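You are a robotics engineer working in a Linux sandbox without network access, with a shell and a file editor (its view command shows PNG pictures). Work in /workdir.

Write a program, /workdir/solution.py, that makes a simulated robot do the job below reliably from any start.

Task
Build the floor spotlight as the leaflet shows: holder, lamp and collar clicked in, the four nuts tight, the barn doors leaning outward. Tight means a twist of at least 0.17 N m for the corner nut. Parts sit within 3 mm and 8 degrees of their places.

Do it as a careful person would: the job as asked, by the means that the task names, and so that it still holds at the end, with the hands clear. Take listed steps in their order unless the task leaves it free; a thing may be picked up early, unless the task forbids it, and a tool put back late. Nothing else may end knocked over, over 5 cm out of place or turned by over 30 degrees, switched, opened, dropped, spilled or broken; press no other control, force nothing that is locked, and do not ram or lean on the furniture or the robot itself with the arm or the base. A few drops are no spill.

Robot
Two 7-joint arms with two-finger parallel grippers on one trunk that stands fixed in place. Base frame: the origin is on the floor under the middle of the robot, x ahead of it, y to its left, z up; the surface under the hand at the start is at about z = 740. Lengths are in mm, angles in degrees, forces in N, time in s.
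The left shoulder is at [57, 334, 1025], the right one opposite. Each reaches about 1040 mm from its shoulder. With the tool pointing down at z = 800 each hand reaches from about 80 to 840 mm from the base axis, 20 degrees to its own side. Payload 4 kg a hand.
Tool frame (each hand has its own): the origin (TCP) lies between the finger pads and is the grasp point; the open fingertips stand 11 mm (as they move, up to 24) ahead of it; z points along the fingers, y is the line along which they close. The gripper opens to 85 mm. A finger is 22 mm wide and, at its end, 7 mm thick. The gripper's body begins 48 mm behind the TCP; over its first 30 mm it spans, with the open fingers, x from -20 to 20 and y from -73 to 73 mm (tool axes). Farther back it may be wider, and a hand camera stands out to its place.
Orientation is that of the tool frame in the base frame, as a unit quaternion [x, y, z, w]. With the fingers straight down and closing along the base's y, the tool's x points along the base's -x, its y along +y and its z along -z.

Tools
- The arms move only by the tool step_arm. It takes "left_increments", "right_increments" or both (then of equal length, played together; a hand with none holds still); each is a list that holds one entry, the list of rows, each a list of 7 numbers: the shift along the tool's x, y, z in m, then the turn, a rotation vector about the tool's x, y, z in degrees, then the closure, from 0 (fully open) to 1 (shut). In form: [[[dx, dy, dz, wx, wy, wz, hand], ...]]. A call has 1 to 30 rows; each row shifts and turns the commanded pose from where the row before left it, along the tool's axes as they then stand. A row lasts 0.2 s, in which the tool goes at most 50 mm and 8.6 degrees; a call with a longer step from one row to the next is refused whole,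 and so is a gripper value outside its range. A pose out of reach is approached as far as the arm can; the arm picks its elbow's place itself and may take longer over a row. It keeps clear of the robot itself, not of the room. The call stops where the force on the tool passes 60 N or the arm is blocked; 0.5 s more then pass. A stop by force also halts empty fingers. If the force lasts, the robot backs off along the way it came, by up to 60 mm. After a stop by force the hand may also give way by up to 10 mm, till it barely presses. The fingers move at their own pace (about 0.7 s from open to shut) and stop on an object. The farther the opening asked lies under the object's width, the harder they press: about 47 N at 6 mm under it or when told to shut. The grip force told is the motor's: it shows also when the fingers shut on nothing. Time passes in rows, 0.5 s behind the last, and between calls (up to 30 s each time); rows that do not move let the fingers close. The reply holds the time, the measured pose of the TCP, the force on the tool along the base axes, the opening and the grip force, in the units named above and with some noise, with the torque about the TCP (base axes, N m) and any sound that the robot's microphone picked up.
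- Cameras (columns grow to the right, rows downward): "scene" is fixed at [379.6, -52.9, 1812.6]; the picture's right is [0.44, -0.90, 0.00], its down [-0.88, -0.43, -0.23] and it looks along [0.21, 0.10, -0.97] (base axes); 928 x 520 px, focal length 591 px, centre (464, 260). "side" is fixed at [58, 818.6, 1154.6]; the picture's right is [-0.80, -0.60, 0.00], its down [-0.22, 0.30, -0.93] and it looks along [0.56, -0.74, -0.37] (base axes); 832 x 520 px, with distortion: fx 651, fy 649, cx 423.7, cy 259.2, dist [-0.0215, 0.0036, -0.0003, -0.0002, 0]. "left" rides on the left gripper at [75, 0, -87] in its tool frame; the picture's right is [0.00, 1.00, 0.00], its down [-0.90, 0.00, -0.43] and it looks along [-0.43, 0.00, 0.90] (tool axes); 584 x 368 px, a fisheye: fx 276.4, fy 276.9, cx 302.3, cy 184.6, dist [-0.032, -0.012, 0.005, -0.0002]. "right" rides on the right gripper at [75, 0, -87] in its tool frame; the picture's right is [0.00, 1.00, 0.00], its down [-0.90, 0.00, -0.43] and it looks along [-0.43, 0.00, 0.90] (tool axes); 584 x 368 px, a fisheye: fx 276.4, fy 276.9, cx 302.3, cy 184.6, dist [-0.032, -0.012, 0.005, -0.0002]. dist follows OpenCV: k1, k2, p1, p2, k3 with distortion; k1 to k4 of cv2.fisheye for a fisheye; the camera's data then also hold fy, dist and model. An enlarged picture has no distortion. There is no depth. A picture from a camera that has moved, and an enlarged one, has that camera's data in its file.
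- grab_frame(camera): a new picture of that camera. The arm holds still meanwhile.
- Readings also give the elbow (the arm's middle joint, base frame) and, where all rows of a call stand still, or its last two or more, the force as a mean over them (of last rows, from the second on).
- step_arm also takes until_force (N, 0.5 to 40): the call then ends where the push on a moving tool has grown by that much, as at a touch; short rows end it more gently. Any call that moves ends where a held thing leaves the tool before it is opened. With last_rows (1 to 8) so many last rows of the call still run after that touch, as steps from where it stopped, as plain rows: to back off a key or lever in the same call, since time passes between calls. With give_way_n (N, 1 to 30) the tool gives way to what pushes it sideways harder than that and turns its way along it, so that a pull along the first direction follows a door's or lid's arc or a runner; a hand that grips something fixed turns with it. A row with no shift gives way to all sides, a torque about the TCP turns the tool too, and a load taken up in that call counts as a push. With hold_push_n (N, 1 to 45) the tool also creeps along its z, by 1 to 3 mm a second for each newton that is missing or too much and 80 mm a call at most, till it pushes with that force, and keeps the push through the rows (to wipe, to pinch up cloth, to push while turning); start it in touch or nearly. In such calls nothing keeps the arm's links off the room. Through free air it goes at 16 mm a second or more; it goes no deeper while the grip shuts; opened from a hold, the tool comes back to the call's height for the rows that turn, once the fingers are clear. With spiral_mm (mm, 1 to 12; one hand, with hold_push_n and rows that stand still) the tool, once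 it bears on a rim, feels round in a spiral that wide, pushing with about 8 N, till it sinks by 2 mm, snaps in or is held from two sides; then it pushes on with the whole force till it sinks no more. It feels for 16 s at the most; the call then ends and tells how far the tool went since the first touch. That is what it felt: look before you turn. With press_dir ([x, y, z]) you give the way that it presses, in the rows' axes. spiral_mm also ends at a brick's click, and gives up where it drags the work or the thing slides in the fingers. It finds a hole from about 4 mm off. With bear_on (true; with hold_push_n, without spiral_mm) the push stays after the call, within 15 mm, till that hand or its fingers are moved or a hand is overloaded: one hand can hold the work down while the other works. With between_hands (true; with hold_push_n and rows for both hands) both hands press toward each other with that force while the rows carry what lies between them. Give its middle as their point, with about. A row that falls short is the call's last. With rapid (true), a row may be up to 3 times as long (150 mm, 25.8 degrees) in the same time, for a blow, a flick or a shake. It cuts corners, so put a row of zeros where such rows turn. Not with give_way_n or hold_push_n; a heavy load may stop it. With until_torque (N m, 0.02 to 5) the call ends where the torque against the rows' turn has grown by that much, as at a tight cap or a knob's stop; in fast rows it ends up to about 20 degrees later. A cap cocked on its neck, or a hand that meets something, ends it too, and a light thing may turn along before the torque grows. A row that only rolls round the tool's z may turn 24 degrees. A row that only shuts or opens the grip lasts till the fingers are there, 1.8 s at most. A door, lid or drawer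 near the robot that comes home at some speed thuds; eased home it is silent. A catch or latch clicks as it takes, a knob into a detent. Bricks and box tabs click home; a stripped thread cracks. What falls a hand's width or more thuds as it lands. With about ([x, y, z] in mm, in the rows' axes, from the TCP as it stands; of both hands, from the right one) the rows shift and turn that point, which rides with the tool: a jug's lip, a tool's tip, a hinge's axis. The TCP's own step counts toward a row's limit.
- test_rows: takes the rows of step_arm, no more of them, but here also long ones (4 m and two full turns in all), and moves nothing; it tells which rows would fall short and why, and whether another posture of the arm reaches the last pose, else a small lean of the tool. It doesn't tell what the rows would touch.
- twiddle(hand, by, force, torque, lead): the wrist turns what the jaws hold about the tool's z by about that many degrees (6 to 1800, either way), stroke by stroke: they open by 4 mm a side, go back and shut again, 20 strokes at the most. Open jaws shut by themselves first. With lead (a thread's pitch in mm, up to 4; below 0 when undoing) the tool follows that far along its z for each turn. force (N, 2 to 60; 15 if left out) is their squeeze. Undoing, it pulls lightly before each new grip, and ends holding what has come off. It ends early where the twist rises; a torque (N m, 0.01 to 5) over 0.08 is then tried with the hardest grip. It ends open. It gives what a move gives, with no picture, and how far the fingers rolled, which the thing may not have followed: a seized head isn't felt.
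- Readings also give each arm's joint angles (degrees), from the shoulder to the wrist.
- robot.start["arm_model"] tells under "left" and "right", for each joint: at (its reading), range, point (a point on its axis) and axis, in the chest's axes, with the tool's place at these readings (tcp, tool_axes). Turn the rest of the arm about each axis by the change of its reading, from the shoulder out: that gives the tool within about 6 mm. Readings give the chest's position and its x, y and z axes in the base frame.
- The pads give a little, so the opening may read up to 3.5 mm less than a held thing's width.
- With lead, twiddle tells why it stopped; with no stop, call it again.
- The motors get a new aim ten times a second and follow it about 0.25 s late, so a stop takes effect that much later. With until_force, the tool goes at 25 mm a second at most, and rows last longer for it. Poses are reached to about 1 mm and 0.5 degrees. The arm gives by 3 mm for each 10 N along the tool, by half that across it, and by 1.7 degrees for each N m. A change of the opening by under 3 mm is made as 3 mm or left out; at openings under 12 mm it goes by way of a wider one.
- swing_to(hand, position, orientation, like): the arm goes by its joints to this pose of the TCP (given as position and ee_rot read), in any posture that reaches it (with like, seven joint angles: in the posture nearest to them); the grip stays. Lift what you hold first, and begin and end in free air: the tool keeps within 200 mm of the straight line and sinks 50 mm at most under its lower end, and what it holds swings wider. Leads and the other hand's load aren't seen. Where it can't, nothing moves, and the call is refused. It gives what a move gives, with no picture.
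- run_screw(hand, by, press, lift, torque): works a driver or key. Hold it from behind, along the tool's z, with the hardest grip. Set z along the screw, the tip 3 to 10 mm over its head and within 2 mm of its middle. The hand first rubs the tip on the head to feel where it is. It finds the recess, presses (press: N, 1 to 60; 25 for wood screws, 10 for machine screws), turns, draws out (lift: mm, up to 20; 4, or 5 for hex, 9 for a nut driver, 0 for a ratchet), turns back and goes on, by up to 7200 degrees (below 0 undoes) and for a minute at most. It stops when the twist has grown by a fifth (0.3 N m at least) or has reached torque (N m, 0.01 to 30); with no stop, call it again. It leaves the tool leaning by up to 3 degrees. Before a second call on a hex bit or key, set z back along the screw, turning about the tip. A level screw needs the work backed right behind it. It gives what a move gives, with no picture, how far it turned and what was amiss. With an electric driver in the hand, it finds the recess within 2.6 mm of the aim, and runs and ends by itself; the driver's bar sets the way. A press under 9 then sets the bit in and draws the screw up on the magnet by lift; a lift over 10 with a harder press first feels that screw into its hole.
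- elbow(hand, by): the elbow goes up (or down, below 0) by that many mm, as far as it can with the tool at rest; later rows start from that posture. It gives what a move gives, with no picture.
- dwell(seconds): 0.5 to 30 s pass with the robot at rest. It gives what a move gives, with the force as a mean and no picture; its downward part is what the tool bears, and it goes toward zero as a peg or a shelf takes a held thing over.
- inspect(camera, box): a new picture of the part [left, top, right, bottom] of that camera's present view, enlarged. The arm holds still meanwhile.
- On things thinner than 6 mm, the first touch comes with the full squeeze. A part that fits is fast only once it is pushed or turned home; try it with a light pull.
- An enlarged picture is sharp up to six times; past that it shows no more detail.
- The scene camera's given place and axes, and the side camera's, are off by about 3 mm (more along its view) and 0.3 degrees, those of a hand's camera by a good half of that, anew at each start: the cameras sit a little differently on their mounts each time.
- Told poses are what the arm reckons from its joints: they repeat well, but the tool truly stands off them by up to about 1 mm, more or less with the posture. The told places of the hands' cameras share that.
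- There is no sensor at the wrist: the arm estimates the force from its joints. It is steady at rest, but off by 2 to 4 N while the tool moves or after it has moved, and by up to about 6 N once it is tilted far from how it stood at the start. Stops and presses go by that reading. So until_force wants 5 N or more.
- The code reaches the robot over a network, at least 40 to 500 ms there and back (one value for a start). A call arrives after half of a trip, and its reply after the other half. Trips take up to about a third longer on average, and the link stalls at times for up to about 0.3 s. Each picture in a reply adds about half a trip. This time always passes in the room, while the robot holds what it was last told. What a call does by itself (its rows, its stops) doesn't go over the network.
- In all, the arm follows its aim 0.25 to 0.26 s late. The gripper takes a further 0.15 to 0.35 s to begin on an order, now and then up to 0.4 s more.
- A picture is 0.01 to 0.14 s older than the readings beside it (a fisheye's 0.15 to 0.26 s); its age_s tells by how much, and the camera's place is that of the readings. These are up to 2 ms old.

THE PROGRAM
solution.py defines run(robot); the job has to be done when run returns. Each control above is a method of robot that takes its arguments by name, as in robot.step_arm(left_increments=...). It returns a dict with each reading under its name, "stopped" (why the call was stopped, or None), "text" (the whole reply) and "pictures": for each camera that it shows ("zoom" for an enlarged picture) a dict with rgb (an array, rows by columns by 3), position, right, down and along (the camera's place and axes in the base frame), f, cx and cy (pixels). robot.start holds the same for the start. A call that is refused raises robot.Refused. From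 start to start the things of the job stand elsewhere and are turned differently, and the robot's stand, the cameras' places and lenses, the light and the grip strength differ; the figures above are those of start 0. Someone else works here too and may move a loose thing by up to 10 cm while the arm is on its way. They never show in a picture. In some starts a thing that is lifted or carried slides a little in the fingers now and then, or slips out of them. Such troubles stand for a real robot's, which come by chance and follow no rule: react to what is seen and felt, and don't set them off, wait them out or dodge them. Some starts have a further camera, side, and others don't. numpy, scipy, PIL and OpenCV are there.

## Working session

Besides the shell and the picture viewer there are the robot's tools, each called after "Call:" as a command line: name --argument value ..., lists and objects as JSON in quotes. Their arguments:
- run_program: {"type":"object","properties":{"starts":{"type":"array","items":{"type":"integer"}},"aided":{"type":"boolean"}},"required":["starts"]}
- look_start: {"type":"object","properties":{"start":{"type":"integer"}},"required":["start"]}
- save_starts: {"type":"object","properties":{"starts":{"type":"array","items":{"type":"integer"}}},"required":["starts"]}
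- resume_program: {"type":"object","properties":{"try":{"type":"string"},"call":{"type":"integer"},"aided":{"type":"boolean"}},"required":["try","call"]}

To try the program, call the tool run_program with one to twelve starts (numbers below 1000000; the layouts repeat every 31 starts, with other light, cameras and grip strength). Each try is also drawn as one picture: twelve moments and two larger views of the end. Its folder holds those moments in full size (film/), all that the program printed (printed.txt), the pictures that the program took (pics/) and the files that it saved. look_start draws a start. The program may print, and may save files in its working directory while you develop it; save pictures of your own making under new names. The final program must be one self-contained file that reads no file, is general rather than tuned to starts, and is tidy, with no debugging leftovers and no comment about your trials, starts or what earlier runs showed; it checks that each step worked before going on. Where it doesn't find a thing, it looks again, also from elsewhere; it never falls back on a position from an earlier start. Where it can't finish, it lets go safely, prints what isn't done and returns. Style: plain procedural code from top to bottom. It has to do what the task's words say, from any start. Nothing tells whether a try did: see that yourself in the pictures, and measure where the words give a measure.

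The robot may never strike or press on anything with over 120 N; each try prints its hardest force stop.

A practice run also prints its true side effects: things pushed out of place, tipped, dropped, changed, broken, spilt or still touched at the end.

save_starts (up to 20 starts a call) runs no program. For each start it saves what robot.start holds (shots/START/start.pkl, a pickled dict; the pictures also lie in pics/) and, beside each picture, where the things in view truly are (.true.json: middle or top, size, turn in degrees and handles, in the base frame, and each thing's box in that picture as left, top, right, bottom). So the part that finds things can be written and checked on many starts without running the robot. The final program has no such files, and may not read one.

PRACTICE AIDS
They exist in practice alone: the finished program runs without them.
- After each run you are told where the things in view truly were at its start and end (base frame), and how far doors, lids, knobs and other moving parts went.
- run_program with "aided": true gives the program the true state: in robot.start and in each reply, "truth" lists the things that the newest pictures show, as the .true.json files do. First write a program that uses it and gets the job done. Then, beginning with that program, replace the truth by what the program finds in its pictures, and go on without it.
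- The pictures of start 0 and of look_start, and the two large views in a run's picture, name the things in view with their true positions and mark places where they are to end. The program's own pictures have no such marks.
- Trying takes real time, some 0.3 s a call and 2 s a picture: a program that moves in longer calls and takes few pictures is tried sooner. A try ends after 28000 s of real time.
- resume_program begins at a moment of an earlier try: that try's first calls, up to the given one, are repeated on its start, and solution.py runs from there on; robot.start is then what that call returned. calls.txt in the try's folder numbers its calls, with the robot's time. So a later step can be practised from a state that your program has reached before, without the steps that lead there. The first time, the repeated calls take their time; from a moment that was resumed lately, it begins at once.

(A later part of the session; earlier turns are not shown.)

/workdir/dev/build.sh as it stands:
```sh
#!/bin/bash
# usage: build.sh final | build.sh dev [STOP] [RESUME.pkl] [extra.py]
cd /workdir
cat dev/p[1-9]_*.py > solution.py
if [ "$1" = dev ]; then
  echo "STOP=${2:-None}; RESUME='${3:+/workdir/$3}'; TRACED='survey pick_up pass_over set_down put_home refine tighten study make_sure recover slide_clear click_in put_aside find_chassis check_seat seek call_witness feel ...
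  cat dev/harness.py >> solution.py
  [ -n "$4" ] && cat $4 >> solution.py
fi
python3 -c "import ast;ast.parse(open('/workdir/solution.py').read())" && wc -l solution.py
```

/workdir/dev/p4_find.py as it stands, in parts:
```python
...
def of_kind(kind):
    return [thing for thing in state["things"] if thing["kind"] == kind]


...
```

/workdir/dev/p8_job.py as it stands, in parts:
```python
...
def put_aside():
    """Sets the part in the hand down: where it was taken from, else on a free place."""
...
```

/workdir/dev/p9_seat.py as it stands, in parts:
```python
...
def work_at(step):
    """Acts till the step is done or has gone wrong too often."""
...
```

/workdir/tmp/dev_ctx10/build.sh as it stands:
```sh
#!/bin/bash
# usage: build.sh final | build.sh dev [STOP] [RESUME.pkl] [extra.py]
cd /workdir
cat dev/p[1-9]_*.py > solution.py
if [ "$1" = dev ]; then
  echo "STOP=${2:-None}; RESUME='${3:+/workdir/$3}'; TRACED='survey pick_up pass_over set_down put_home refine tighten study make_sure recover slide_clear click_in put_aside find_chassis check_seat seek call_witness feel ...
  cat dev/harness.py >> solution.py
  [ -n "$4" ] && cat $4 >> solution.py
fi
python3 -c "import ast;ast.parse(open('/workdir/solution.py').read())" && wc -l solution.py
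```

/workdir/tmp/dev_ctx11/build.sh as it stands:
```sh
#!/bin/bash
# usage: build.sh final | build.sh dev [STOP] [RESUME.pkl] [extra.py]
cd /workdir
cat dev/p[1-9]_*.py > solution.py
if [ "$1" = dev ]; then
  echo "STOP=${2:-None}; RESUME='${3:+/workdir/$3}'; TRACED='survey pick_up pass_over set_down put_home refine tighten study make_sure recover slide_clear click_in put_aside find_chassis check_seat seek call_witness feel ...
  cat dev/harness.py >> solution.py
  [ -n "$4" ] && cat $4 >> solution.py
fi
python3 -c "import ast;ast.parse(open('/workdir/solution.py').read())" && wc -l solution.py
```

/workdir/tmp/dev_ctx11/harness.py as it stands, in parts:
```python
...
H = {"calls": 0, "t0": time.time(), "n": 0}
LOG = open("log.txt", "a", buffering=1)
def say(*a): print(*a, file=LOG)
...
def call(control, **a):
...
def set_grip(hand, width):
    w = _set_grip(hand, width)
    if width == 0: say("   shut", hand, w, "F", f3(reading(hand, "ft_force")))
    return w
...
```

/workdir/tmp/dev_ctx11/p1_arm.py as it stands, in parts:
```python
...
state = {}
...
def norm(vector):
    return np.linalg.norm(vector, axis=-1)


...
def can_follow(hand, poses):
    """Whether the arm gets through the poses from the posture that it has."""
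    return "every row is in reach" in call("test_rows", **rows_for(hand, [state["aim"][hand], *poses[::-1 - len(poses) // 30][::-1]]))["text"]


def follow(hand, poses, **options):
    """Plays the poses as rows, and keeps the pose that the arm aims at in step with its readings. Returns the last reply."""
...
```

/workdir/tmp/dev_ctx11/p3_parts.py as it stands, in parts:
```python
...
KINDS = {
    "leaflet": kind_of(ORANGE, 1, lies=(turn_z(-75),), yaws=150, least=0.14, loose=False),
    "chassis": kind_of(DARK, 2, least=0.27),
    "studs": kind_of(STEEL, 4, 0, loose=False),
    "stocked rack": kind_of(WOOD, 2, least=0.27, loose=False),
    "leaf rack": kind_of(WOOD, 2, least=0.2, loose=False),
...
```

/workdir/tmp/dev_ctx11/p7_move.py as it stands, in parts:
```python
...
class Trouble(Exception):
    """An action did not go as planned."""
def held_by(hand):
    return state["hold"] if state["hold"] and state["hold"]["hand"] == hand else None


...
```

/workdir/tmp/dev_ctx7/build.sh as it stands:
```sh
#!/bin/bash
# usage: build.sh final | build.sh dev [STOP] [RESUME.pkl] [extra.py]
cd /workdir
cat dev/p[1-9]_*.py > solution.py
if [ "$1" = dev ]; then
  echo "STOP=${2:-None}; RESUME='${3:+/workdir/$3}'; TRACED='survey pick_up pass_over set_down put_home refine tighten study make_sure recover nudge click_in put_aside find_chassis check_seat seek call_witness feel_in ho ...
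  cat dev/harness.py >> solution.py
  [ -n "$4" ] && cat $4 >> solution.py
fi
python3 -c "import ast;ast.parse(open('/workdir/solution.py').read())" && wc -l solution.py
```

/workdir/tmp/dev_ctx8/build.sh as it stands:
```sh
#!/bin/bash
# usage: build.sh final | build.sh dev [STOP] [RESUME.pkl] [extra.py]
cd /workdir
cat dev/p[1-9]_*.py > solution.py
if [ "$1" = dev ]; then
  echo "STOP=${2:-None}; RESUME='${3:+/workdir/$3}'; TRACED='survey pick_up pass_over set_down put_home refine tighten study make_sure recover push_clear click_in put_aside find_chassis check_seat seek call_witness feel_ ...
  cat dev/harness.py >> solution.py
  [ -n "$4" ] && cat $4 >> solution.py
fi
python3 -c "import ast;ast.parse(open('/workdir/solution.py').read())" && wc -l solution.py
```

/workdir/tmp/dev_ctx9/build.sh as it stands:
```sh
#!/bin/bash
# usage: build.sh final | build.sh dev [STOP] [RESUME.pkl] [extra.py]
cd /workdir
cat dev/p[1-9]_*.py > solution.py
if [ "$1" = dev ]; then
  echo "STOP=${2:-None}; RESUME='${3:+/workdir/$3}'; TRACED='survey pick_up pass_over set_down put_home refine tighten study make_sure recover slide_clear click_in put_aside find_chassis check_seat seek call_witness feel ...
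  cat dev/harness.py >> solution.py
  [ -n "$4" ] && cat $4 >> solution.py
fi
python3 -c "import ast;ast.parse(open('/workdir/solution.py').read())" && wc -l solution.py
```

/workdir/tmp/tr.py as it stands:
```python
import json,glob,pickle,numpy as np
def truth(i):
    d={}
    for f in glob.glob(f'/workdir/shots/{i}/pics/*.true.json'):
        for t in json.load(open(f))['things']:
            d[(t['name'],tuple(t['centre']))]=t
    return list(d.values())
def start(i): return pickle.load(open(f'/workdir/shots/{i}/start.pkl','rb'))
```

View /workdir/tmp/m.png

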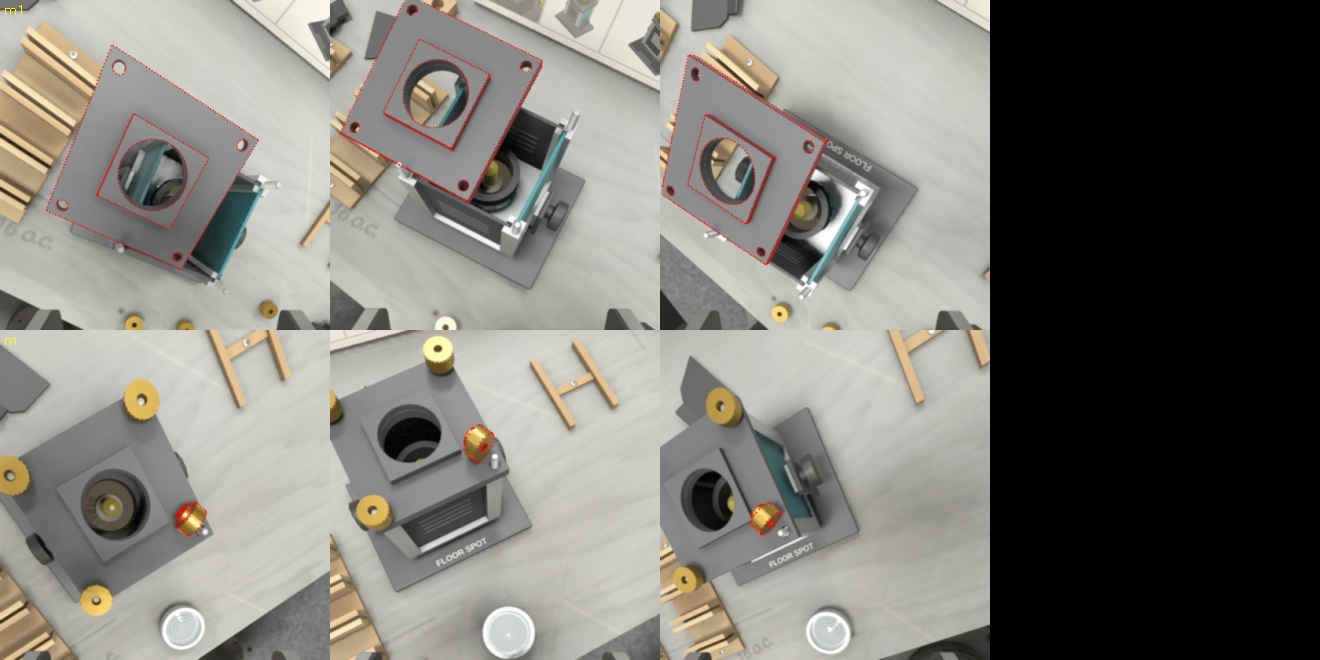

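```bash
cd /workdir && cat > tmp/x_s.py <<'E'
LIMIT=4000
MOST=11
START=int(os.getcwd().split("start")[-1]); RNG=np.random.default_rng(START)
ONLY={START:[0,1,2,3,4,6,8] if START%3==0 else [8,9,10,13,14,15,16,17,18]}
NDROP=lambda step: 0 if step["kind"]=="mount" and START%3 else 2
_rows_for=rows_for
def rows_for(hand,path):
    r=_rows_for(hand,path)
    if H.get("drop") is not None and np.allclose(path[-1],H["drop"],atol=1e-6):
        for row in r[hand+"_increments"][0][-3:]: row[6]=float(np.clip(1-(state["hold"]["grip"]["width"]+10)/85,0,1))
    return r
_go_along=go_along
def go_along(hand,path):
    step=H.get("step")
    if held_by(hand) and len(path)>5 and step.get("drops",0)<NDROP(step) and RNG.random()<(0.5 if step["kind"] in("leaf","lamp") else 0.9) and can_follow(hand,path):
        step["drops"]=step.get("drops",0)+1
        gone=np.cumsum([0]+[norm((a-b)[:3,3]) for a,b in zip(path,path[1:])]); k=int(np.searchsorted(gone,RNG.uniform(0,gone[-1])))
        part=(list(path)+[path[-1]]*2)[:k+2]; H["drop"]=part[-1]; follow(hand,part); H["drop"]=None
        say("  !! DROP",step["kind"],"d%.0f z%.0f"%(norm((path[k]-state["chassis"]["pose"])[:2,3]),path[k][2,3]-740),"#%d"%H["calls"])
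        call("dwell",seconds=0.5); set_grip(hand,0)
        raise Trouble("dropped")
    return _go_along(hand,path)
_seek=seek
def seek(kind):
    try: _seek(kind)
    except Trouble as e:
        if "to be seen" in str(e): raise KeyboardInterrupt
        raise
def build():
    global print
    import builtins
    out=[]
    for step in state["steps"]:
        if not step["done"] and time.time()-H["t0"]<LIMIT:
            H["step"]=step; print=lambda *a:None; H["refused"]=0
            try: work_at(step)
            except KeyboardInterrupt: pass
            except Exception: traceback.print_exc(file=LOG); out.append("CRASH")
            print=builtins.print
            out.append("%s:%d%s"%(step["kind"][:5],state["troubles"]-2*step.get("drops",0),"" if step["done"] else "FAIL#%d"%H["calls"]))
            if not step["done"]:
                state["troubles"]=0; state["look at"]=[]
                try:
                    if state["hold"]: put_aside()
                except Trouble: pass
                if step["kind"] in ("mount","collar"): break
                for o in state["steps"]:
                    if o["host"]==step["kind"] and not o["done"]: o["done"]=True; o["clicks"]=0
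                KINDS[step["kind"]]["count"]=len(of_kind(step["kind"]))
    print(*out)
E
dev/build.sh dev "" "" tmp/x_s.py
```

```text
2558 solution.py
```

```bash
cd /workdir && export OMP_NUM_THREADS=1 OPENBLAS_NUM_THREADS=1; cat tmp/r3.py | head -30; time python3 tmp/r3.py 038_start219 2>&1 | tail -5 | cut -c1-300
```

```text
import sys; runs=sys.argv[1:]; __name__='x'
exec(open('/workdir/tmp/r2.py').read()); exec(open('/workdir/tmp/tr.py').read())
for run in runs:
    try: ps=tiles(run); assert len(ps)==9
    except Exception: continue
    t0=time.time(); state.clear(); state.update(things=[],refuted=[],haunts=[]); read_table(ps,plan_view(ps,(-50,-750),(1100,1150),1.5))
    n=int(run.split('start')[1]); pickle.dump(state['things'],open('/workdir/tmp/sur_%s.pkl'%run,'wb'))
    print(run[:3],n,'L%d'%(n%31),'missing',[k for k,f in KINDS.items() if k!='stocked rack' and len(of_kind(k))<f['count']],'%.0fs'%(time.time()-t0),flush=True)
038 219 L2 missing ['rest'] 9s
real	0m9.817s
user	0m9.519s
sys	0m0.403s
```

Call:
run_program --starts '[249,252,255,258,273,250,251,257,259,263,274,277]' --aided true

```text
start 249: the program ran to its end; ended at 38 s after 30 calls; force stops 0; side effects: none; picture: runs/039_start249/film.png
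truly, at the start (base frame, mm): spotlight chassis middle [539.0, -51.0, 806.0], turned -112.0 degrees; reflector middle [709.0, 243.0, 755.0], turned 104.0 degrees; spill ring middle [868.0, 90.0, 750.0], turned 41.0 degrees; louvred panel middle [527.0, 113.0, 786.0], turned -103.0 degrees; plain panel middle [568.0, 103.0, 786.0], turned -103.0 degrees; louvred panel middle [609.0, 93.0, 786.0], turned -103.0 degrees; plain panel middle [650.0, 84.0, 786.0], turned -103.0 degrees; lens mount middle [637.0, -296.0, 755.0], turned -104.0 degrees; stepped lens middle [673.0, -421.0, 749.0], turned -148.0 degrees; amber filter middle [512.0, -380.0, 752.0], turned 143.0 degrees; barn door leaf middle [551.0, 340.0, 744.0], turned -140.0 degrees; barn door leaf middle [753.0, 380.0, 744.0], turned 49.0 degrees; barn door leaf middle [842.0, 239.0, 744.0], turned 171.0 degrees; barn door leaf middle [727.0, 44.0, 742.0], turned 27.0 degrees; lamp holder middle [677.0, -64.0, 752.0], turned 13.0 degrees; lamp capsule middle [532.0, 182.0, 747.0], turned -75.0 degrees
truly, at the end (base frame, mm): spotlight chassis middle [539.0, -51.0, 806.0], turned -112.0 degrees; reflector middle [709.0, 243.0, 755.0], turned 104.0 degrees; spill ring middle [868.0, 90.0, 750.0], turned 41.0 degrees; louvred panel middle [527.0, 113.0, 786.0], turned -103.0 degrees; plain panel middle [568.0, 103.0, 786.0], turned -103.0 degrees; louvred panel middle [609.0, 93.0, 786.0], turned -103.0 degrees; plain panel middle [650.0, 84.0, 786.0], turned -103.0 degrees; lens mount middle [637.0, -296.0, 755.0], turned -104.0 degrees; stepped lens middle [673.0, -421.0, 749.0], turned -148.0 degrees; amber filter middle [512.0, -380.0, 752.0], turned 143.0 degrees; barn door leaf middle [551.0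, 340.0, 744.0], turned -140.0 degrees; barn door leaf middle [753.0, 380.0, 744.0], turned 49.0 degrees; barn door leaf middle [842.0, 239.0, 744.0], turned 171.0 degrees; barn door leaf middle [727.0, 44.0, 742.0], turned 27.0 degrees; lamp holder middle [677.0, -64.0, 752.0], turned 13.0 degrees; lamp capsule middle [532.0, 182.0, 747.0], turned -75.0 degrees
CRASH holde:0FAIL#30 CRASH refle:0FAIL#30 CRASH louvr:0FAIL#30 CRASH plain:0FAIL#30 CRASH mount:0FAIL#30
Not done: holder, reflector, louvred panel, plain panel, mount
calls 30 sim 34 real 44 cpu 8 steps 15

start 252: the program ran to its end; ended at 42 s after 31 calls; force stops 0; side effects: none; picture: runs/039_start252/film.png
truly, at the start (base frame, mm): spotlight chassis middle [537.0, 258.0, 806.0], turned -59.0 degrees; reflector middle [501.0, 590.0, 755.0], turned -54.0 degrees; spill ring middle [457.0, 679.0, 750.0], turned 133.0 degrees; louvred panel middle [402.0, 389.0, 786.0], turned -75.0 degrees; plain panel middle [443.0, 400.0, 786.0], turned -75.0 degrees; louvred panel middle [483.0, 411.0, 786.0], turned -75.0 degrees; plain panel middle [524.0, 422.0, 786.0], turned -75.0 degrees; lens mount middle [565.0, 43.0, 747.0], turned -153.0 degrees; stepped lens middle [593.0, -159.0, 749.0], turned 165.0 degrees; amber filter middle [602.0, -70.0, 752.0], turned -166.0 degrees; barn door leaf middle [359.0, 332.0, 744.0], turned -132.0 degrees; barn door leaf middle [330.0, 613.0, 744.0], turned -145.0 degrees; barn door leaf middle [664.0, 561.0, 744.0], turned -3.0 degrees; barn door leaf middle [560.0, 485.0, 744.0], turned 175.0 degrees; lamp holder middle [350.0, 422.0, 752.0], turned -58.0 degrees; lamp capsule middle [675.0, 298.0, 747.0], turned -114.0 degrees
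truly, at the end (base frame, mm): spotlight chassis middle [537.0, 258.0, 806.0], turned -59.0 degrees; reflector middle [501.0, 590.0, 755.0], turned -54.0 degrees; spill ring middle [457.0, 679.0, 750.0], turned 133.0 degrees; louvred panel middle [402.0, 389.0, 786.0], turned -75.0 degrees; plain panel middle [443.0, 400.0, 786.0], turned -75.0 degrees; louvred panel middle [483.0, 411.0, 786.0], turned -75.0 degrees; plain panel middle [524.0, 422.0, 786.0], turned -75.0 degrees; lens mount middle [565.0, 43.0, 747.0], turned -153.0 degrees; stepped lens middle [593.0, -159.0, 749.0], turned 165.0 degrees; amber filter middle [602.0, -70.0, 752.0], turned -166.0 degrees; barn door leaf middle [359.0, 332.0, 744.0], turned -132.0 degrees; barn door leaf middle [330.0, 613.0, 744.0], turned -145.0 degrees; barn door leaf middle [664.0, 561.0, 744.0], turned -3.0 degrees; barn door leaf middle [560.0, 485.0, 744.0], turned 175.0 degrees; lamp holder middle [350.0, 422.0, 752.0], turned -58.0 degrees; lamp capsule middle [675.0, 298.0, 747.0], turned -114.0 degrees
CRASH holde:0FAIL#31 CRASH refle:0FAIL#31 CRASH louvr:0FAIL#31 CRASH plain:0FAIL#31 CRASH mount:0FAIL#31
Not done: holder, reflector, louvred panel, plain panel, mount
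calls 31 sim 40 real 44 cpu 8 steps 15

start 255: the program ran to its end; ended at 35 s after 29 calls; force stops 0; side effects: none; picture: runs/039_start255/film.png
truly, at the start (base frame, mm): spotlight chassis middle [594.0, -31.0, 806.0], turned -173.0 degrees; reflector middle [533.0, 431.0, 755.0], turned -76.0 degrees; spill ring middle [430.0, 174.0, 750.0], turned -152.0 degrees; louvred panel middle [492.0, 146.0, 786.0], turned -78.0 degrees; plain panel middle [533.0, 155.0, 786.0], turned -78.0 degrees; louvred panel middle [575.0, 164.0, 786.0], turned -78.0 degrees; plain panel middle [616.0, 172.0, 786.0], turned -78.0 degrees; lens mount middle [775.0, -180.0, 755.0], turned -78.0 degrees; stepped lens middle [655.0, -193.0, 749.0], turned -20.0 degrees; amber filter middle [543.0, -370.0, 752.0], turned 37.0 degrees; barn door leaf middle [602.0, 300.0, 747.0], turned -77.0 degrees; barn door leaf middle [726.0, 383.0, 744.0], turned -45.0 degrees; barn door leaf middle [612.0, 400.0, 744.0], turned -134.0 degrees; barn door leaf middle [410.0, 366.0, 744.0], turned -69.0 degrees; lamp holder middle [788.0, 103.0, 752.0], turned -125.0 degrees; lamp capsule middle [822.0, -44.0, 747.0], turned 5.0 degrees
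truly, at the end (base frame, mm): spotlight chassis middle [594.0, -31.0, 806.0], turned -173.0 degrees; reflector middle [533.0, 431.0, 755.0], turned -76.0 degrees; spill ring middle [430.0, 174.0, 750.0], turned -152.0 degrees; louvred panel middle [492.0, 146.0, 786.0], turned -78.0 degrees; plain panel middle [533.0, 155.0, 786.0], turned -78.0 degrees; louvred panel middle [575.0, 164.0, 786.0], turned -78.0 degrees; plain panel middle [616.0, 172.0, 786.0], turned -78.0 degrees; lens mount middle [775.0, -180.0, 755.0], turned -78.0 degrees; stepped lens middle [655.0, -193.0, 749.0], turned -20.0 degrees; amber filter middle [543.0, -370.0, 752.0], turned 37.0 degrees; barn door leaf middle [602.0, 300.0, 747.0], turned -77.0 degrees; barn door leaf middle [726.0, 383.0, 744.0], turned -45.0 degrees; barn door leaf middle [612.0, 400.0, 744.0], turned -134.0 degrees; barn door leaf middle [410.0, 366.0, 744.0], turned -69.0 degrees; lamp holder middle [788.0, 103.0, 752.0], turned -125.0 degrees; lamp capsule middle [822.0, -44.0, 747.0], turned 5.0 degrees
CRASH holde:0FAIL#29 CRASH refle:0FAIL#29 CRASH louvr:0FAIL#29 CRASH plain:0FAIL#29 CRASH mount:0FAIL#29
Not done: holder, reflector, louvred panel, plain panel, mount
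calls 29 sim 32 real 45 cpu 11 steps 15

start 258: the program ran to its end; ended at 39 s after 30 calls; force stops 0; side effects: none; picture: runs/039_start258/film.png
truly, at the start (base frame, mm): spotlight chassis middle [611.0, 157.0, 806.0], turned -177.0 degrees; reflector middle [834.0, 412.0, 755.0], turned 22.0 degrees; spill ring middle [422.0, 350.0, 750.0], turned -116.0 degrees; louvred panel middle [489.0, 316.0, 786.0], turned -87.0 degrees; plain panel middle [531.0, 319.0, 786.0], turned -87.0 degrees; louvred panel middle [573.0, 321.0, 786.0], turned -87.0 degrees; plain panel middle [615.0, 323.0, 786.0], turned -87.0 degrees; lens mount middle [745.0, -64.0, 754.0], turned 29.0 degrees; stepped lens middle [794.0, -265.0, 749.0], turned -123.0 degrees; amber filter middle [555.0, -223.0, 752.0], turned 142.0 degrees; barn door leaf middle [666.0, 336.0, 746.0], turned 85.0 degrees; barn door leaf middle [756.0, 583.0, 744.0], turned 1.0 degrees; barn door leaf middle [431.0, 217.0, 744.0], turned -54.0 degrees; barn door leaf middle [549.0, 608.0, 744.0], turned 2.0 degrees; lamp holder middle [738.0, 512.0, 752.0], turned -56.0 degrees; lamp capsule middle [794.0, 267.0, 747.0], turned -172.0 degrees
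truly, at the end (base frame, mm): spotlight chassis middle [611.0, 157.0, 806.0], turned -177.0 degrees; reflector middle [834.0, 412.0, 755.0], turned 22.0 degrees; spill ring middle [422.0, 350.0, 750.0], turned -116.0 degrees; louvred panel middle [489.0, 316.0, 786.0], turned -87.0 degrees; plain panel middle [531.0, 319.0, 786.0], turned -87.0 degrees; louvred panel middle [573.0, 321.0, 786.0], turned -87.0 degrees; plain panel middle [615.0, 323.0, 786.0], turned -87.0 degrees; lens mount middle [745.0, -64.0, 754.0], turned 29.0 degrees; stepped lens middle [794.0, -265.0, 749.0], turned -123.0 degrees; amber filter middle [555.0, -223.0, 752.0], turned 142.0 degrees; barn door leaf middle [666.0, 336.0, 746.0], turned 85.0 degrees; barn door leaf middle [756.0, 583.0, 744.0], turned 1.0 degrees; barn door leaf middle [431.0, 217.0, 744.0], turned -54.0 degrees; barn door leaf middle [549.0, 608.0, 744.0], turned 2.0 degrees; lamp holder middle [738.0, 512.0, 752.0], turned -56.0 degrees; lamp capsule middle [794.0, 267.0, 747.0], turned -172.0 degrees
CRASH holde:0FAIL#30 CRASH refle:0FAIL#30 CRASH louvr:0FAIL#30 CRASH plain:0FAIL#30 CRASH mount:0FAIL#30
Not done: holder, reflector, louvred panel, plain panel, mount
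calls 30 sim 37 real 45 cpu 8 steps 15

start 273: the program ran to its end; ended at 39 s after 29 calls; force stops 0; side effects: none; picture: runs/039_start273/film.png
truly, at the start (base frame, mm): spotlight chassis middle [583.0, -38.0, 806.0], turned -165.0 degrees; reflector middle [647.0, 354.0, 755.0], turned -105.0 degrees; spill ring middle [806.0, 315.0, 750.0], turned -164.0 degrees; louvred panel middle [567.0, 145.0, 786.0], turned -96.0 degrees; plain panel middle [609.0, 141.0, 786.0], turned -96.0 degrees; louvred panel middle [651.0, 136.0, 786.0], turned -96.0 degrees; plain panel middle [692.0, 131.0, 786.0], turned -96.0 degrees; lens mount middle [745.0, -281.0, 754.0], turned -96.0 degrees; stepped lens middle [488.0, -450.0, 749.0], turned -161.0 degrees; amber filter middle [562.0, -305.0, 752.0], turned -84.0 degrees; barn door leaf middle [823.0, 40.0, 744.0], turned 10.0 degrees; barn door leaf middle [721.0, 463.0, 744.0], turned 168.0 degrees; barn door leaf middle [509.0, 180.0, 746.0], turned 55.0 degrees; barn door leaf middle [814.0, -63.0, 744.0], turned -92.0 degrees; lamp holder middle [611.0, 213.0, 752.0], turned 170.0 degrees; lamp capsule middle [851.0, 129.0, 747.0], turned -52.0 degrees
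truly, at the end (base frame, mm): spotlight chassis middle [583.0, -38.0, 806.0], turned -165.0 degrees; reflector middle [647.0, 354.0, 755.0], turned -105.0 degrees; spill ring middle [806.0, 315.0, 750.0], turned -164.0 degrees; louvred panel middle [567.0, 145.0, 786.0], turned -96.0 degrees; plain panel middle [609.0, 141.0, 786.0], turned -96.0 degrees; louvred panel middle [651.0, 136.0, 786.0], turned -96.0 degrees; plain panel middle [692.0, 131.0, 786.0], turned -96.0 degrees; lens mount middle [745.0, -281.0, 754.0], turned -96.0 degrees; stepped lens middle [488.0, -450.0, 749.0], turned -161.0 degrees; amber filter middle [562.0, -305.0, 752.0], turned -84.0 degrees; barn door leaf middle [823.0, 40.0, 744.0], turned 10.0 degrees; barn door leaf middle [721.0, 463.0, 744.0], turned 168.0 degrees; barn door leaf middle [509.0, 180.0, 746.0], turned 55.0 degrees; barn door leaf middle [814.0, -63.0, 744.0], turned -92.0 degrees; lamp holder middle [611.0, 213.0, 752.0], turned 170.0 degrees; lamp capsule middle [851.0, 129.0, 747.0], turned -52.0 degrees
CRASH holde:0FAIL#29 CRASH refle:0FAIL#29 CRASH louvr:0FAIL#29 CRASH plain:0FAIL#29 CRASH mount:0FAIL#29
Not done: holder, reflector, louvred panel, plain panel, mount
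calls 29 sim 34 real 66 cpu 16 steps 15

start 250: the program ran to its end; ended at 30 s after 29 calls; force stops 0; side effects: none; picture: runs/039_start250/film.png
truly, at the start (base frame, mm): spotlight chassis middle [626.0, 67.0, 806.0], turned 0.0 degrees; reflector middle [739.0, 401.0, 755.0], turned 107.0 degrees; spill ring middle [817.0, 491.0, 750.0], turned -177.0 degrees; louvred panel middle [499.0, 295.0, 786.0], turned -97.0 degrees; plain panel middle [541.0, 290.0, 786.0], turned -97.0 degrees; louvred panel middle [582.0, 284.0, 786.0], turned -97.0 degrees; plain panel middle [624.0, 279.0, 786.0], turned -97.0 degrees; lens mount middle [608.0, -119.0, 755.0], turned -115.0 degrees; stepped lens middle [428.0, 17.0, 749.0], turned -172.0 degrees; amber filter middle [419.0, -217.0, 752.0], turned 166.0 degrees; barn door leaf middle [649.0, 443.0, 747.0], turned 43.0 degrees; barn door leaf middle [536.0, 480.0, 742.0], turned -72.0 degrees; barn door leaf middle [754.0, 246.0, 744.0], turned 57.0 degrees; barn door leaf middle [581.0, 558.0, 744.0], turned 166.0 degrees; lamp holder middle [648.0, 370.0, 752.0], turned 0.0 degrees; lamp capsule middle [683.0, 583.0, 747.0], turned 84.0 degrees
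truly, at the end (base frame, mm): spotlight chassis middle [626.0, 67.0, 806.0], turned 0.0 degrees; reflector middle [739.0, 401.0, 755.0], turned 107.0 degrees; spill ring middle [817.0, 491.0, 750.0], turned -177.0 degrees; louvred panel middle [499.0, 295.0, 786.0], turned -97.0 degrees; plain panel middle [541.0, 290.0, 786.0], turned -97.0 degrees; louvred panel middle [582.0, 284.0, 786.0], turned -97.0 degrees; plain panel middle [624.0, 279.0, 786.0], turned -97.0 degrees; lens mount middle [608.0, -119.0, 755.0], turned -115.0 degrees; stepped lens middle [428.0, 17.0, 749.0], turned -172.0 degrees; amber filter middle [419.0, -217.0, 752.0], turned 166.0 degrees; barn door leaf middle [649.0, 443.0, 747.0], turned 43.0 degrees; barn door leaf middle [536.0, 480.0, 742.0], turned -72.0 degrees; barn door leaf middle [754.0, 246.0, 744.0], turned 57.0 degrees; barn door leaf middle [581.0, 558.0, 744.0], turned 166.0 degrees; lamp holder middle [648.0, 370.0, 752.0], turned 0.0 degrees; lamp capsule middle [683.0, 583.0, 747.0], turned 84.0 degrees
CRASH mount:0FAIL#29
Not done: mount, nut, nut, lens, collar, filter, leaf, leaf, leaf
calls 29 sim 29 real 47 cpu 11 steps 11

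start 251: the program ran to its end; ended at 31 s after 29 calls; force stops 0; side effects: none; picture: runs/039_start251/film.png
truly, at the start (base frame, mm): spotlight chassis middle [519.0, 363.0, 806.0], turned -50.0 degrees; reflector middle [571.0, 571.0, 755.0], turned 69.0 degrees; spill ring middle [459.0, 755.0, 750.0], turned 172.0 degrees; louvred panel middle [371.0, 544.0, 786.0], turned -59.0 degrees; plain panel middle [407.0, 565.0, 786.0], turned -59.0 degrees; louvred panel middle [443.0, 587.0, 786.0], turned -59.0 degrees; plain panel middle [479.0, 608.0, 786.0], turned -59.0 degrees; lens mount middle [765.0, 341.0, 755.0], turned 36.0 degrees; stepped lens middle [683.0, 67.0, 749.0], turned 102.0 degrees; amber filter middle [708.0, 195.0, 752.0], turned -13.0 degrees; barn door leaf middle [431.0, 479.0, 744.0], turned 26.0 degrees; barn door leaf middle [287.0, 570.0, 744.0], turned -42.0 degrees; barn door leaf middle [559.0, 796.0, 744.0], turned -30.0 degrees; barn door leaf middle [328.0, 796.0, 744.0], turned -18.0 degrees; lamp holder middle [577.0, 892.0, 752.0], turned 127.0 degrees; lamp capsule middle [393.0, 661.0, 752.0], turned -66.0 degrees
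truly, at the end (base frame, mm): spotlight chassis middle [519.0, 363.0, 806.0], turned -50.0 degrees; reflector middle [571.0, 571.0, 755.0], turned 69.0 degrees; spill ring middle [459.0, 755.0, 750.0], turned 172.0 degrees; louvred panel middle [371.0, 544.0, 786.0], turned -59.0 degrees; plain panel middle [407.0, 565.0, 786.0], turned -59.0 degrees; louvred panel middle [443.0, 587.0, 786.0], turned -59.0 degrees; plain panel middle [479.0, 608.0, 786.0], turned -59.0 degrees; lens mount middle [765.0, 341.0, 755.0], turned 36.0 degrees; stepped lens middle [683.0, 67.0, 749.0], turned 102.0 degrees; amber filter middle [708.0, 195.0, 752.0], turned -13.0 degrees; barn door leaf middle [431.0, 479.0, 744.0], turned 26.0 degrees; barn door leaf middle [287.0, 570.0, 744.0], turned -42.0 degrees; barn door leaf middle [559.0, 796.0, 744.0], turned -30.0 degrees; barn door leaf middle [328.0, 796.0, 744.0], turned -18.0 degrees; lamp holder middle [577.0, 892.0, 752.0], turned 127.0 degrees; lamp capsule middle [393.0, 661.0, 752.0], turned -66.0 degrees
CRASH mount:0FAIL#29
Not done: mount, nut, nut, lens, collar, filter, leaf, leaf, leaf
calls 29 sim 28 real 48 cpu 9 steps 11

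start 257: the program ran to its end; ended at 39 s after 31 calls; force stops 0; side effects: none; picture: runs/039_start257/film.png
truly, at the start (base frame, mm): spotlight chassis middle [572.0, 193.0, 806.0], turned 105.0 degrees; reflector middle [619.0, 589.0, 755.0], turned 7.0 degrees; spill ring middle [528.0, 584.0, 750.0], turned -51.0 degrees; louvred panel middle [427.0, 341.0, 786.0], turned -84.0 degrees; plain panel middle [469.0, 346.0, 786.0], turned -84.0 degrees; louvred panel middle [511.0, 350.0, 786.0], turned -84.0 degrees; plain panel middle [553.0, 354.0, 786.0], turned -84.0 degrees; lens mount middle [689.0, -36.0, 753.0], turned 147.0 degrees; stepped lens middle [386.0, 201.0, 749.0], turned 16.0 degrees; amber filter middle [458.0, -10.0, 752.0], turned 34.0 degrees; barn door leaf middle [399.0, 493.0, 755.0], turned -175.0 degrees; barn door leaf middle [432.0, 593.0, 744.0], turned 84.0 degrees; barn door leaf middle [329.0, 380.0, 744.0], turned 2.0 degrees; barn door leaf middle [470.0, 483.0, 759.0], turned -87.0 degrees; lamp holder middle [583.0, 444.0, 752.0], turned -60.0 degrees; lamp capsule middle [448.0, 244.0, 747.0], turned -149.0 degrees
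truly, at the end (base frame, mm): spotlight chassis middle [572.0, 193.0, 806.0], turned 105.0 degrees; reflector middle [619.0, 589.0, 755.0], turned 7.0 degrees; spill ring middle [528.0, 584.0, 750.0], turned -51.0 degrees; louvred panel middle [427.0, 341.0, 786.0], turned -84.0 degrees; plain panel middle [469.0, 346.0, 786.0], turned -84.0 degrees; louvred panel middle [511.0, 350.0, 786.0], turned -84.0 degrees; plain panel middle [553.0, 354.0, 786.0], turned -84.0 degrees; lens mount middle [689.0, -36.0, 753.0], turned 147.0 degrees; stepped lens middle [386.0, 201.0, 749.0], turned 16.0 degrees; amber filter middle [458.0, -10.0, 752.0], turned 34.0 degrees; barn door leaf middle [399.0, 493.0, 755.0], turned -175.0 degrees; barn door leaf middle [432.0, 593.0, 744.0], turned 84.0 degrees; barn door leaf middle [329.0, 380.0, 744.0], turned 2.0 degrees; barn door leaf middle [470.0, 483.0, 759.0], turned -87.0 degrees; lamp holder middle [583.0, 444.0, 752.0], turned -60.0 degrees; lamp capsule middle [448.0, 244.0, 747.0], turned -149.0 degrees
CRASH mount:0FAIL#31
Not done: mount, nut, nut, lens, collar, filter, leaf, leaf, leaf
calls 31 sim 38 real 62 cpu 14 steps 11

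start 259: the program ran to its end; ended at 31 s after 30 calls; force stops 0; side effects: none; picture: runs/039_start259/film.png
truly, at the start (base frame, mm): spotlight chassis middle [568.0, -62.0, 806.0], turned 170.0 degrees; reflector middle [634.0, 190.0, 755.0], turned -148.0 degrees; spill ring middle [449.0, 284.0, 750.0], turned 164.0 degrees; louvred panel middle [464.0, 82.0, 786.0], turned -90.0 degrees; plain panel middle [506.0, 82.0, 786.0], turned -90.0 degrees; louvred panel middle [548.0, 82.0, 786.0], turned -90.0 degrees; plain panel middle [590.0, 82.0, 786.0], turned -90.0 degrees; lens mount middle [640.0, -251.0, 754.0], turned 105.0 degrees; stepped lens middle [727.0, -387.0, 749.0], turned -80.0 degrees; amber filter middle [434.0, -300.0, 752.0], turned 175.0 degrees; barn door leaf middle [397.0, -60.0, 744.0], turned -67.0 degrees; barn door leaf middle [701.0, 389.0, 744.0], turned -99.0 degrees; barn door leaf middle [763.0, 293.0, 744.0], turned -120.0 degrees; barn door leaf middle [627.0, 295.0, 744.0], turned -83.0 degrees; lamp holder middle [450.0, -235.0, 752.0], turned 114.0 degrees; lamp capsule middle [721.0, 59.0, 747.0], turned 172.0 degrees
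truly, at the end (base frame, mm): spotlight chassis middle [568.0, -62.0, 806.0], turned 170.0 degrees; reflector middle [634.0, 190.0, 755.0], turned -148.0 degrees; spill ring middle [449.0, 284.0, 750.0], turned 164.0 degrees; louvred panel middle [464.0, 82.0, 786.0], turned -90.0 degrees; plain panel middle [506.0, 82.0, 786.0], turned -90.0 degrees; louvred panel middle [548.0, 82.0, 786.0], turned -90.0 degrees; plain panel middle [590.0, 82.0, 786.0], turned -90.0 degrees; lens mount middle [640.0, -251.0, 754.0], turned 105.0 degrees; stepped lens middle [727.0, -387.0, 749.0], turned -80.0 degrees; amber filter middle [434.0, -300.0, 752.0], turned 175.0 degrees; barn door leaf middle [397.0, -60.0, 744.0], turned -67.0 degrees; barn door leaf middle [701.0, 389.0, 744.0], turned -99.0 degrees; barn door leaf middle [763.0, 293.0, 744.0], turned -120.0 degrees; barn door leaf middle [627.0, 295.0, 744.0], turned -83.0 degrees; lamp holder middle [450.0, -235.0, 752.0], turned 114.0 degrees; lamp capsule middle [721.0, 59.0, 747.0], turned 172.0 degrees
CRASH mount:0FAIL#30
Not done: mount, nut, nut, lens, collar, filter, leaf, leaf, leaf
calls 30 sim 30 real 47 cpu 9 steps 11

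start 263: the program ran to its end; ended at 30 s after 29 calls; force stops 0; side effects: none; picture: runs/039_start263/film.png
truly, at the start (base frame, mm): spotlight chassis middle [548.0, 36.0, 806.0], turned -84.0 degrees; reflector middle [674.0, 362.0, 755.0], turned 28.0 degrees; spill ring middle [380.0, 450.0, 750.0], turned 148.0 degrees; louvred panel middle [450.0, 228.0, 786.0], turned -90.0 degrees; plain panel middle [492.0, 228.0, 786.0], turned -90.0 degrees; louvred panel middle [534.0, 228.0, 786.0], turned -90.0 degrees; plain panel middle [576.0, 228.0, 786.0], turned -90.0 degrees; lens mount middle [595.0, -144.0, 755.0], turned -98.0 degrees; stepped lens middle [405.0, 5.0, 749.0], turned -171.0 degrees; amber filter middle [462.0, -269.0, 752.0], turned 95.0 degrees; barn door leaf middle [700.0, 538.0, 744.0], turned -20.0 degrees; barn door leaf middle [375.0, 91.0, 744.0], turned -91.0 degrees; barn door leaf middle [783.0, 355.0, 744.0], turned 144.0 degrees; barn door leaf middle [719.0, 67.0, 744.0], turned 63.0 degrees; lamp holder middle [549.0, 470.0, 752.0], turned 12.0 degrees; lamp capsule middle [587.0, 304.0, 747.0], turned -131.0 degrees
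truly, at the end (base frame, mm): spotlight chassis middle [548.0, 36.0, 806.0], turned -84.0 degrees; reflector middle [674.0, 362.0, 755.0], turned 28.0 degrees; spill ring middle [380.0, 450.0, 750.0], turned 148.0 degrees; louvred panel middle [450.0, 228.0, 786.0], turned -90.0 degrees; plain panel middle [492.0, 228.0, 786.0], turned -90.0 degrees; louvred panel middle [534.0, 228.0, 786.0], turned -90.0 degrees; plain panel middle [576.0, 228.0, 786.0], turned -90.0 degrees; lens mount middle [595.0, -144.0, 755.0], turned -98.0 degrees; stepped lens middle [405.0, 5.0, 749.0], turned -171.0 degrees; amber filter middle [462.0, -269.0, 752.0], turned 95.0 degrees; barn door leaf middle [700.0, 538.0, 744.0], turned -20.0 degrees; barn door leaf middle [375.0, 91.0, 744.0], turned -91.0 degrees; barn door leaf middle [783.0, 355.0, 744.0], turned 144.0 degrees; barn door leaf middle [719.0, 67.0, 744.0], turned 63.0 degrees; lamp holder middle [549.0, 470.0, 752.0], turned 12.0 degrees; lamp capsule middle [587.0, 304.0, 747.0], turned -131.0 degrees
CRASH mount:0FAIL#29
Not done: mount, nut, nut, lens, collar, filter, leaf, leaf, leaf
calls 29 sim 28 real 47 cpu 9 steps 11

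start 274: the program ran to its end; ended at 33 s after 30 calls; force stops 0; side effects: none; picture: runs/039_start274/film.png
truly, at the start (base frame, mm): spotlight chassis middle [612.0, 143.0, 806.0], turned -129.0 degrees; reflector middle [689.0, 427.0, 755.0], turned 125.0 degrees; spill ring middle [834.0, 432.0, 750.0], turned -37.0 degrees; louvred panel middle [472.0, 306.0, 786.0], turned -86.0 degrees; plain panel middle [514.0, 309.0, 786.0], turned -86.0 degrees; louvred panel middle [555.0, 312.0, 786.0], turned -86.0 degrees; plain panel middle [597.0, 315.0, 786.0], turned -86.0 degrees; lens mount middle [694.0, -60.0, 755.0], turned -84.0 degrees; stepped lens middle [478.0, -38.0, 749.0], turned -93.0 degrees; amber filter middle [636.0, -334.0, 752.0], turned -40.0 degrees; barn door leaf middle [447.0, 157.0, 744.0], turned 59.0 degrees; barn door leaf middle [801.0, 535.0, 744.0], turned -30.0 degrees; barn door leaf middle [495.0, 570.0, 744.0], turned -154.0 degrees; barn door leaf middle [426.0, 210.0, 748.0], turned 5.0 degrees; lamp holder middle [749.0, 274.0, 752.0], turned -12.0 degrees; lamp capsule middle [647.0, 511.0, 747.0], turned 178.0 degrees
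truly, at the end (base frame, mm): spotlight chassis middle [612.0, 143.0, 806.0], turned -129.0 degrees; reflector middle [689.0, 427.0, 755.0], turned 125.0 degrees; spill ring middle [834.0, 432.0, 750.0], turned -37.0 degrees; louvred panel middle [472.0, 306.0, 786.0], turned -86.0 degrees; plain panel middle [514.0, 309.0, 786.0], turned -86.0 degrees; louvred panel middle [555.0, 312.0, 786.0], turned -86.0 degrees; plain panel middle [597.0, 315.0, 786.0], turned -86.0 degrees; lens mount middle [694.0, -60.0, 755.0], turned -84.0 degrees; stepped lens middle [478.0, -38.0, 749.0], turned -93.0 degrees; amber filter middle [636.0, -334.0, 752.0], turned -40.0 degrees; barn door leaf middle [447.0, 157.0, 744.0], turned 59.0 degrees; barn door leaf middle [801.0, 535.0, 744.0], turned -30.0 degrees; barn door leaf middle [495.0, 570.0, 744.0], turned -154.0 degrees; barn door leaf middle [426.0, 210.0, 748.0], turned 5.0 degrees; lamp holder middle [749.0, 274.0, 752.0], turned -12.0 degrees; lamp capsule middle [647.0, 511.0, 747.0], turned 178.0 degrees
CRASH mount:0FAIL#30
Not done: mount, nut, nut, lens, collar, filter, leaf, leaf, leaf
calls 30 sim 32 real 44 cpu 10 steps 11

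start 277: the program ran to its end; ended at 28 s after 28 calls; force stops 0; side effects: none; picture: runs/039_start277/film.png
truly, at the start (base frame, mm): spotlight chassis middle [577.0, -114.0, 806.0], turned 179.0 degrees; reflector middle [818.0, 159.0, 755.0], turned -25.0 degrees; spill ring middle [855.0, 297.0, 750.0], turned 1.0 degrees; louvred panel middle [565.0, 54.0, 786.0], turned -98.0 degrees; plain panel middle [607.0, 48.0, 786.0], turned -98.0 degrees; louvred panel middle [648.0, 42.0, 786.0], turned -98.0 degrees; plain panel middle [690.0, 37.0, 786.0], turned -98.0 degrees; lens mount middle [744.0, -361.0, 755.0], turned 8.0 degrees; stepped lens middle [859.0, -474.0, 749.0], turned -72.0 degrees; amber filter middle [471.0, -358.0, 752.0], turned -42.0 degrees; barn door leaf middle [501.0, 225.0, 744.0], turned -126.0 degrees; barn door leaf middle [599.0, 312.0, 744.0], turned -127.0 degrees; barn door leaf middle [684.0, 341.0, 744.0], turned 177.0 degrees; barn door leaf middle [813.0, 78.0, 752.0], turned -170.0 degrees; lamp holder middle [741.0, -70.0, 752.0], turned 117.0 degrees; lamp capsule middle [783.0, -211.0, 747.0], turned 122.0 degrees
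truly, at the end (base frame, mm): spotlight chassis middle [577.0, -114.0, 806.0], turned 179.0 degrees; reflector middle [818.0, 159.0, 755.0], turned -25.0 degrees; spill ring middle [855.0, 297.0, 750.0], turned 1.0 degrees; louvred panel middle [565.0, 54.0, 786.0], turned -98.0 degrees; plain panel middle [607.0, 48.0, 786.0], turned -98.0 degrees; louvred panel middle [648.0, 42.0, 786.0], turned -98.0 degrees; plain panel middle [690.0, 37.0, 786.0], turned -98.0 degrees; lens mount middle [744.0, -361.0, 755.0], turned 8.0 degrees; stepped lens middle [859.0, -474.0, 749.0], turned -72.0 degrees; amber filter middle [471.0, -358.0, 752.0], turned -42.0 degrees; barn door leaf middle [501.0, 225.0, 744.0], turned -126.0 degrees; barn door leaf middle [599.0, 312.0, 744.0], turned -127.0 degrees; barn door leaf middle [684.0, 341.0, 744.0], turned 177.0 degrees; barn door leaf middle [813.0, 78.0, 752.0], turned -170.0 degrees; lamp holder middle [741.0, -70.0, 752.0], turned 117.0 degrees; lamp capsule middle [783.0, -211.0, 747.0], turned 122.0 degrees
CRASH mount:0FAIL#28
Not done: mount, nut, nut, lens, collar, filter, leaf, leaf, leaf
calls 28 sim 26 real 40 cpu 10 steps 11
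```

```bash
cd /workdir && grep -A30 Traceback runs/039_start277/log.txt | tail -9
```

```text
    advance(step)
    ~~~~~~~^^^^^^
  File "solution.py", line 2482, in advance
    n = [s is step for s in state["steps"]].index(True); say("STEP", n, step["kind"], "#%d" % H["calls"])
                                                         ~~~^^^^^^^^^^^^^^^^^^^^^^^^^^^^^^^^^^^^^^^^^^^^^
  File "solution.py", line 2407, in say
    def say(*a): print(*a, file=LOG)
                 ~~~~~^^^^^^^^^^^^^^
TypeError: build.<locals>.<lambda>() got an unexpected keyword argument 'file'
```

```bash
cd /workdir && sed -i 's/print=lambda \*a:None/print=lambda *a,**k:k and builtins.print(*a,**k)/' tmp/x_s.py && (cat tmp/x_s.py; echo "LIMIT=260") > tmp/x_t.py && dev/build.sh dev "" "" tmp/x_t.py
```

```text
2559 solution.py
```

Call:
run_program --starts '[249]' --aided true

```text
start 249: the program ran to its end; ended at 301 s after 183 calls; force stops 0; side effects: none; picture: runs/040_start249/film.png
truly, at the start (base frame, mm): spotlight chassis middle [539.0, -51.0, 806.0], turned -112.0 degrees; reflector middle [709.0, 243.0, 755.0], turned 104.0 degrees; spill ring middle [868.0, 90.0, 750.0], turned 41.0 degrees; louvred panel middle [527.0, 113.0, 786.0], turned -103.0 degrees; plain panel middle [568.0, 103.0, 786.0], turned -103.0 degrees; louvred panel middle [609.0, 93.0, 786.0], turned -103.0 degrees; plain panel middle [650.0, 84.0, 786.0], turned -103.0 degrees; lens mount middle [637.0, -296.0, 755.0], turned -104.0 degrees; stepped lens middle [673.0, -421.0, 749.0], turned -148.0 degrees; amber filter middle [512.0, -380.0, 752.0], turned 143.0 degrees; barn door leaf middle [551.0, 340.0, 744.0], turned -140.0 degrees; barn door leaf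 middle [753.0, 380.0, 744.0], turned 49.0 degrees; barn door leaf middle [842.0, 239.0, 744.0], turned 171.0 degrees; barn door leaf middle [727.0, 44.0, 742.0], turned 27.0 degrees; lamp holder middle [677.0, -64.0, 752.0], turned 13.0 degrees; lamp capsule middle [532.0, 182.0, 747.0], turned -75.0 degrees
truly, at the end (base frame, mm): spotlight chassis middle [539.0, -51.0, 806.0], turned -112.0 degrees; reflector middle [709.0, 243.0, 755.0], turned 104.0 degrees; spill ring middle [868.0, 90.0, 750.0], turned 41.0 degrees; louvred panel middle [527.0, 113.0, 786.0], turned -103.0 degrees; plain panel middle [568.0, 103.0, 786.0], turned -103.0 degrees; louvred panel middle [609.0, 93.0, 786.0], turned -103.0 degrees; plain panel middle [650.0, 84.0, 786.0], turned -103.0 degrees; lens mount middle [637.0, -296.0, 755.0], turned -104.0 degrees; stepped lens middle [673.0, -421.0, 749.0], turned -148.0 degrees; amber filter middle [512.0, -380.0, 752.0], turned 143.0 degrees; barn door leaf middle [556.0, 417.0, 744.0], turned -143.0 degrees; barn door leaf middle [753.0, 380.0, 744.0], turned 49.0 degrees; barn door leaf middle [842.0, 239.0, 744.0], turned 171.0 degrees; barn door leaf middle [727.0, 44.0, 742.0], turned 27.0 degrees; lamp holder middle [539.0, -51.0, 786.0], turned 97.0 degrees; lamp capsule middle [539.0, -51.0, 809.0], turned -178.0 degrees
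holde:0 CRASH refle:0FAIL#66 lamp:0FAIL#179
Not done: reflector, lamp, louvred panel, plain panel, mount
calls 183 sim 301 real 290 cpu 32 steps 15
```

```bash
cd /workdir && grep -E "^STEP|!!|  > |plan |Error" runs/040_start249/log.txt | tr -s ' ' | cut -c1-60 | tr '\n' ';'
```

```text
 > find_chassis #12 t12 real9; > survey #12 t12 real9;STEP 0 holder #30; plan 1.5 first:right lean0 w24 gap17 gc0.5 last:right lean0; > refine #33 t52 real41;STEP 0 holder #35; plan -1.5 first:right lean0 w24 gap17 gc0.5 last:right lean; > pick_up #35 t53 real43;STEP 0 holder #46; plan 0.0 last:right lean0 w24 gap7 gc0.5 0.0s; > put_home #46 t66 real55; > feel_in #57 t83 real78; > check_seat #64 t106 real113;STEP 0 holder #66;STEP 1 reflector #66; > click_in #66 t108 real115;KeyError: 'part';STEP 2 lamp #66; > make_sure #66 t108 real115; > study #66 t108 real115;STEP 2 lamp #80; plan 10.0 first:right lean11 w44 gap7 gc1.6 down:right lean; > refine #83 t136 real138;STEP 2 lamp #85; plan 7.2 first:left lean11 w44 gap9 gc1.6 down:left lean6 w; > refine #92 t159 real156;STEP 2 lamp #94; plan 7.2 first:left lean11 w44 gap8 gc1.6 down:left lean6 w; > pick_up #94 t160 real161;STEP 2 lamp #105; plan 6.8 first:left lean180 w44 gap0 gc1.6 down:left lean5 ; > set_down #105 t177 real175;STEP 2 lamp #110; > make_sure #110 t189 real186; > study #110 t189 real186;STEP 2 lamp #123; plan 6.1 first:right lean60 w15 gap4 gc1.3 last:right lean3; > refine #131 t224 real211;STEP 2 lamp #133; plan 3.6 first:right lean61 w15 gap2 gc1.3 last:right lean3; > pick_up #133 t225 real214;STEP 2 lamp #144; plan 0.0 last:right lean29 w15 gap4 gc1.3 0.0s; > put_home #144 t241 real226; > feel_in #154 t256 real245; > check_seat #160 t267 real255;STEP 2 lamp #162; > click_in #162 t268 real257;STEP 2 lamp #179;
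```

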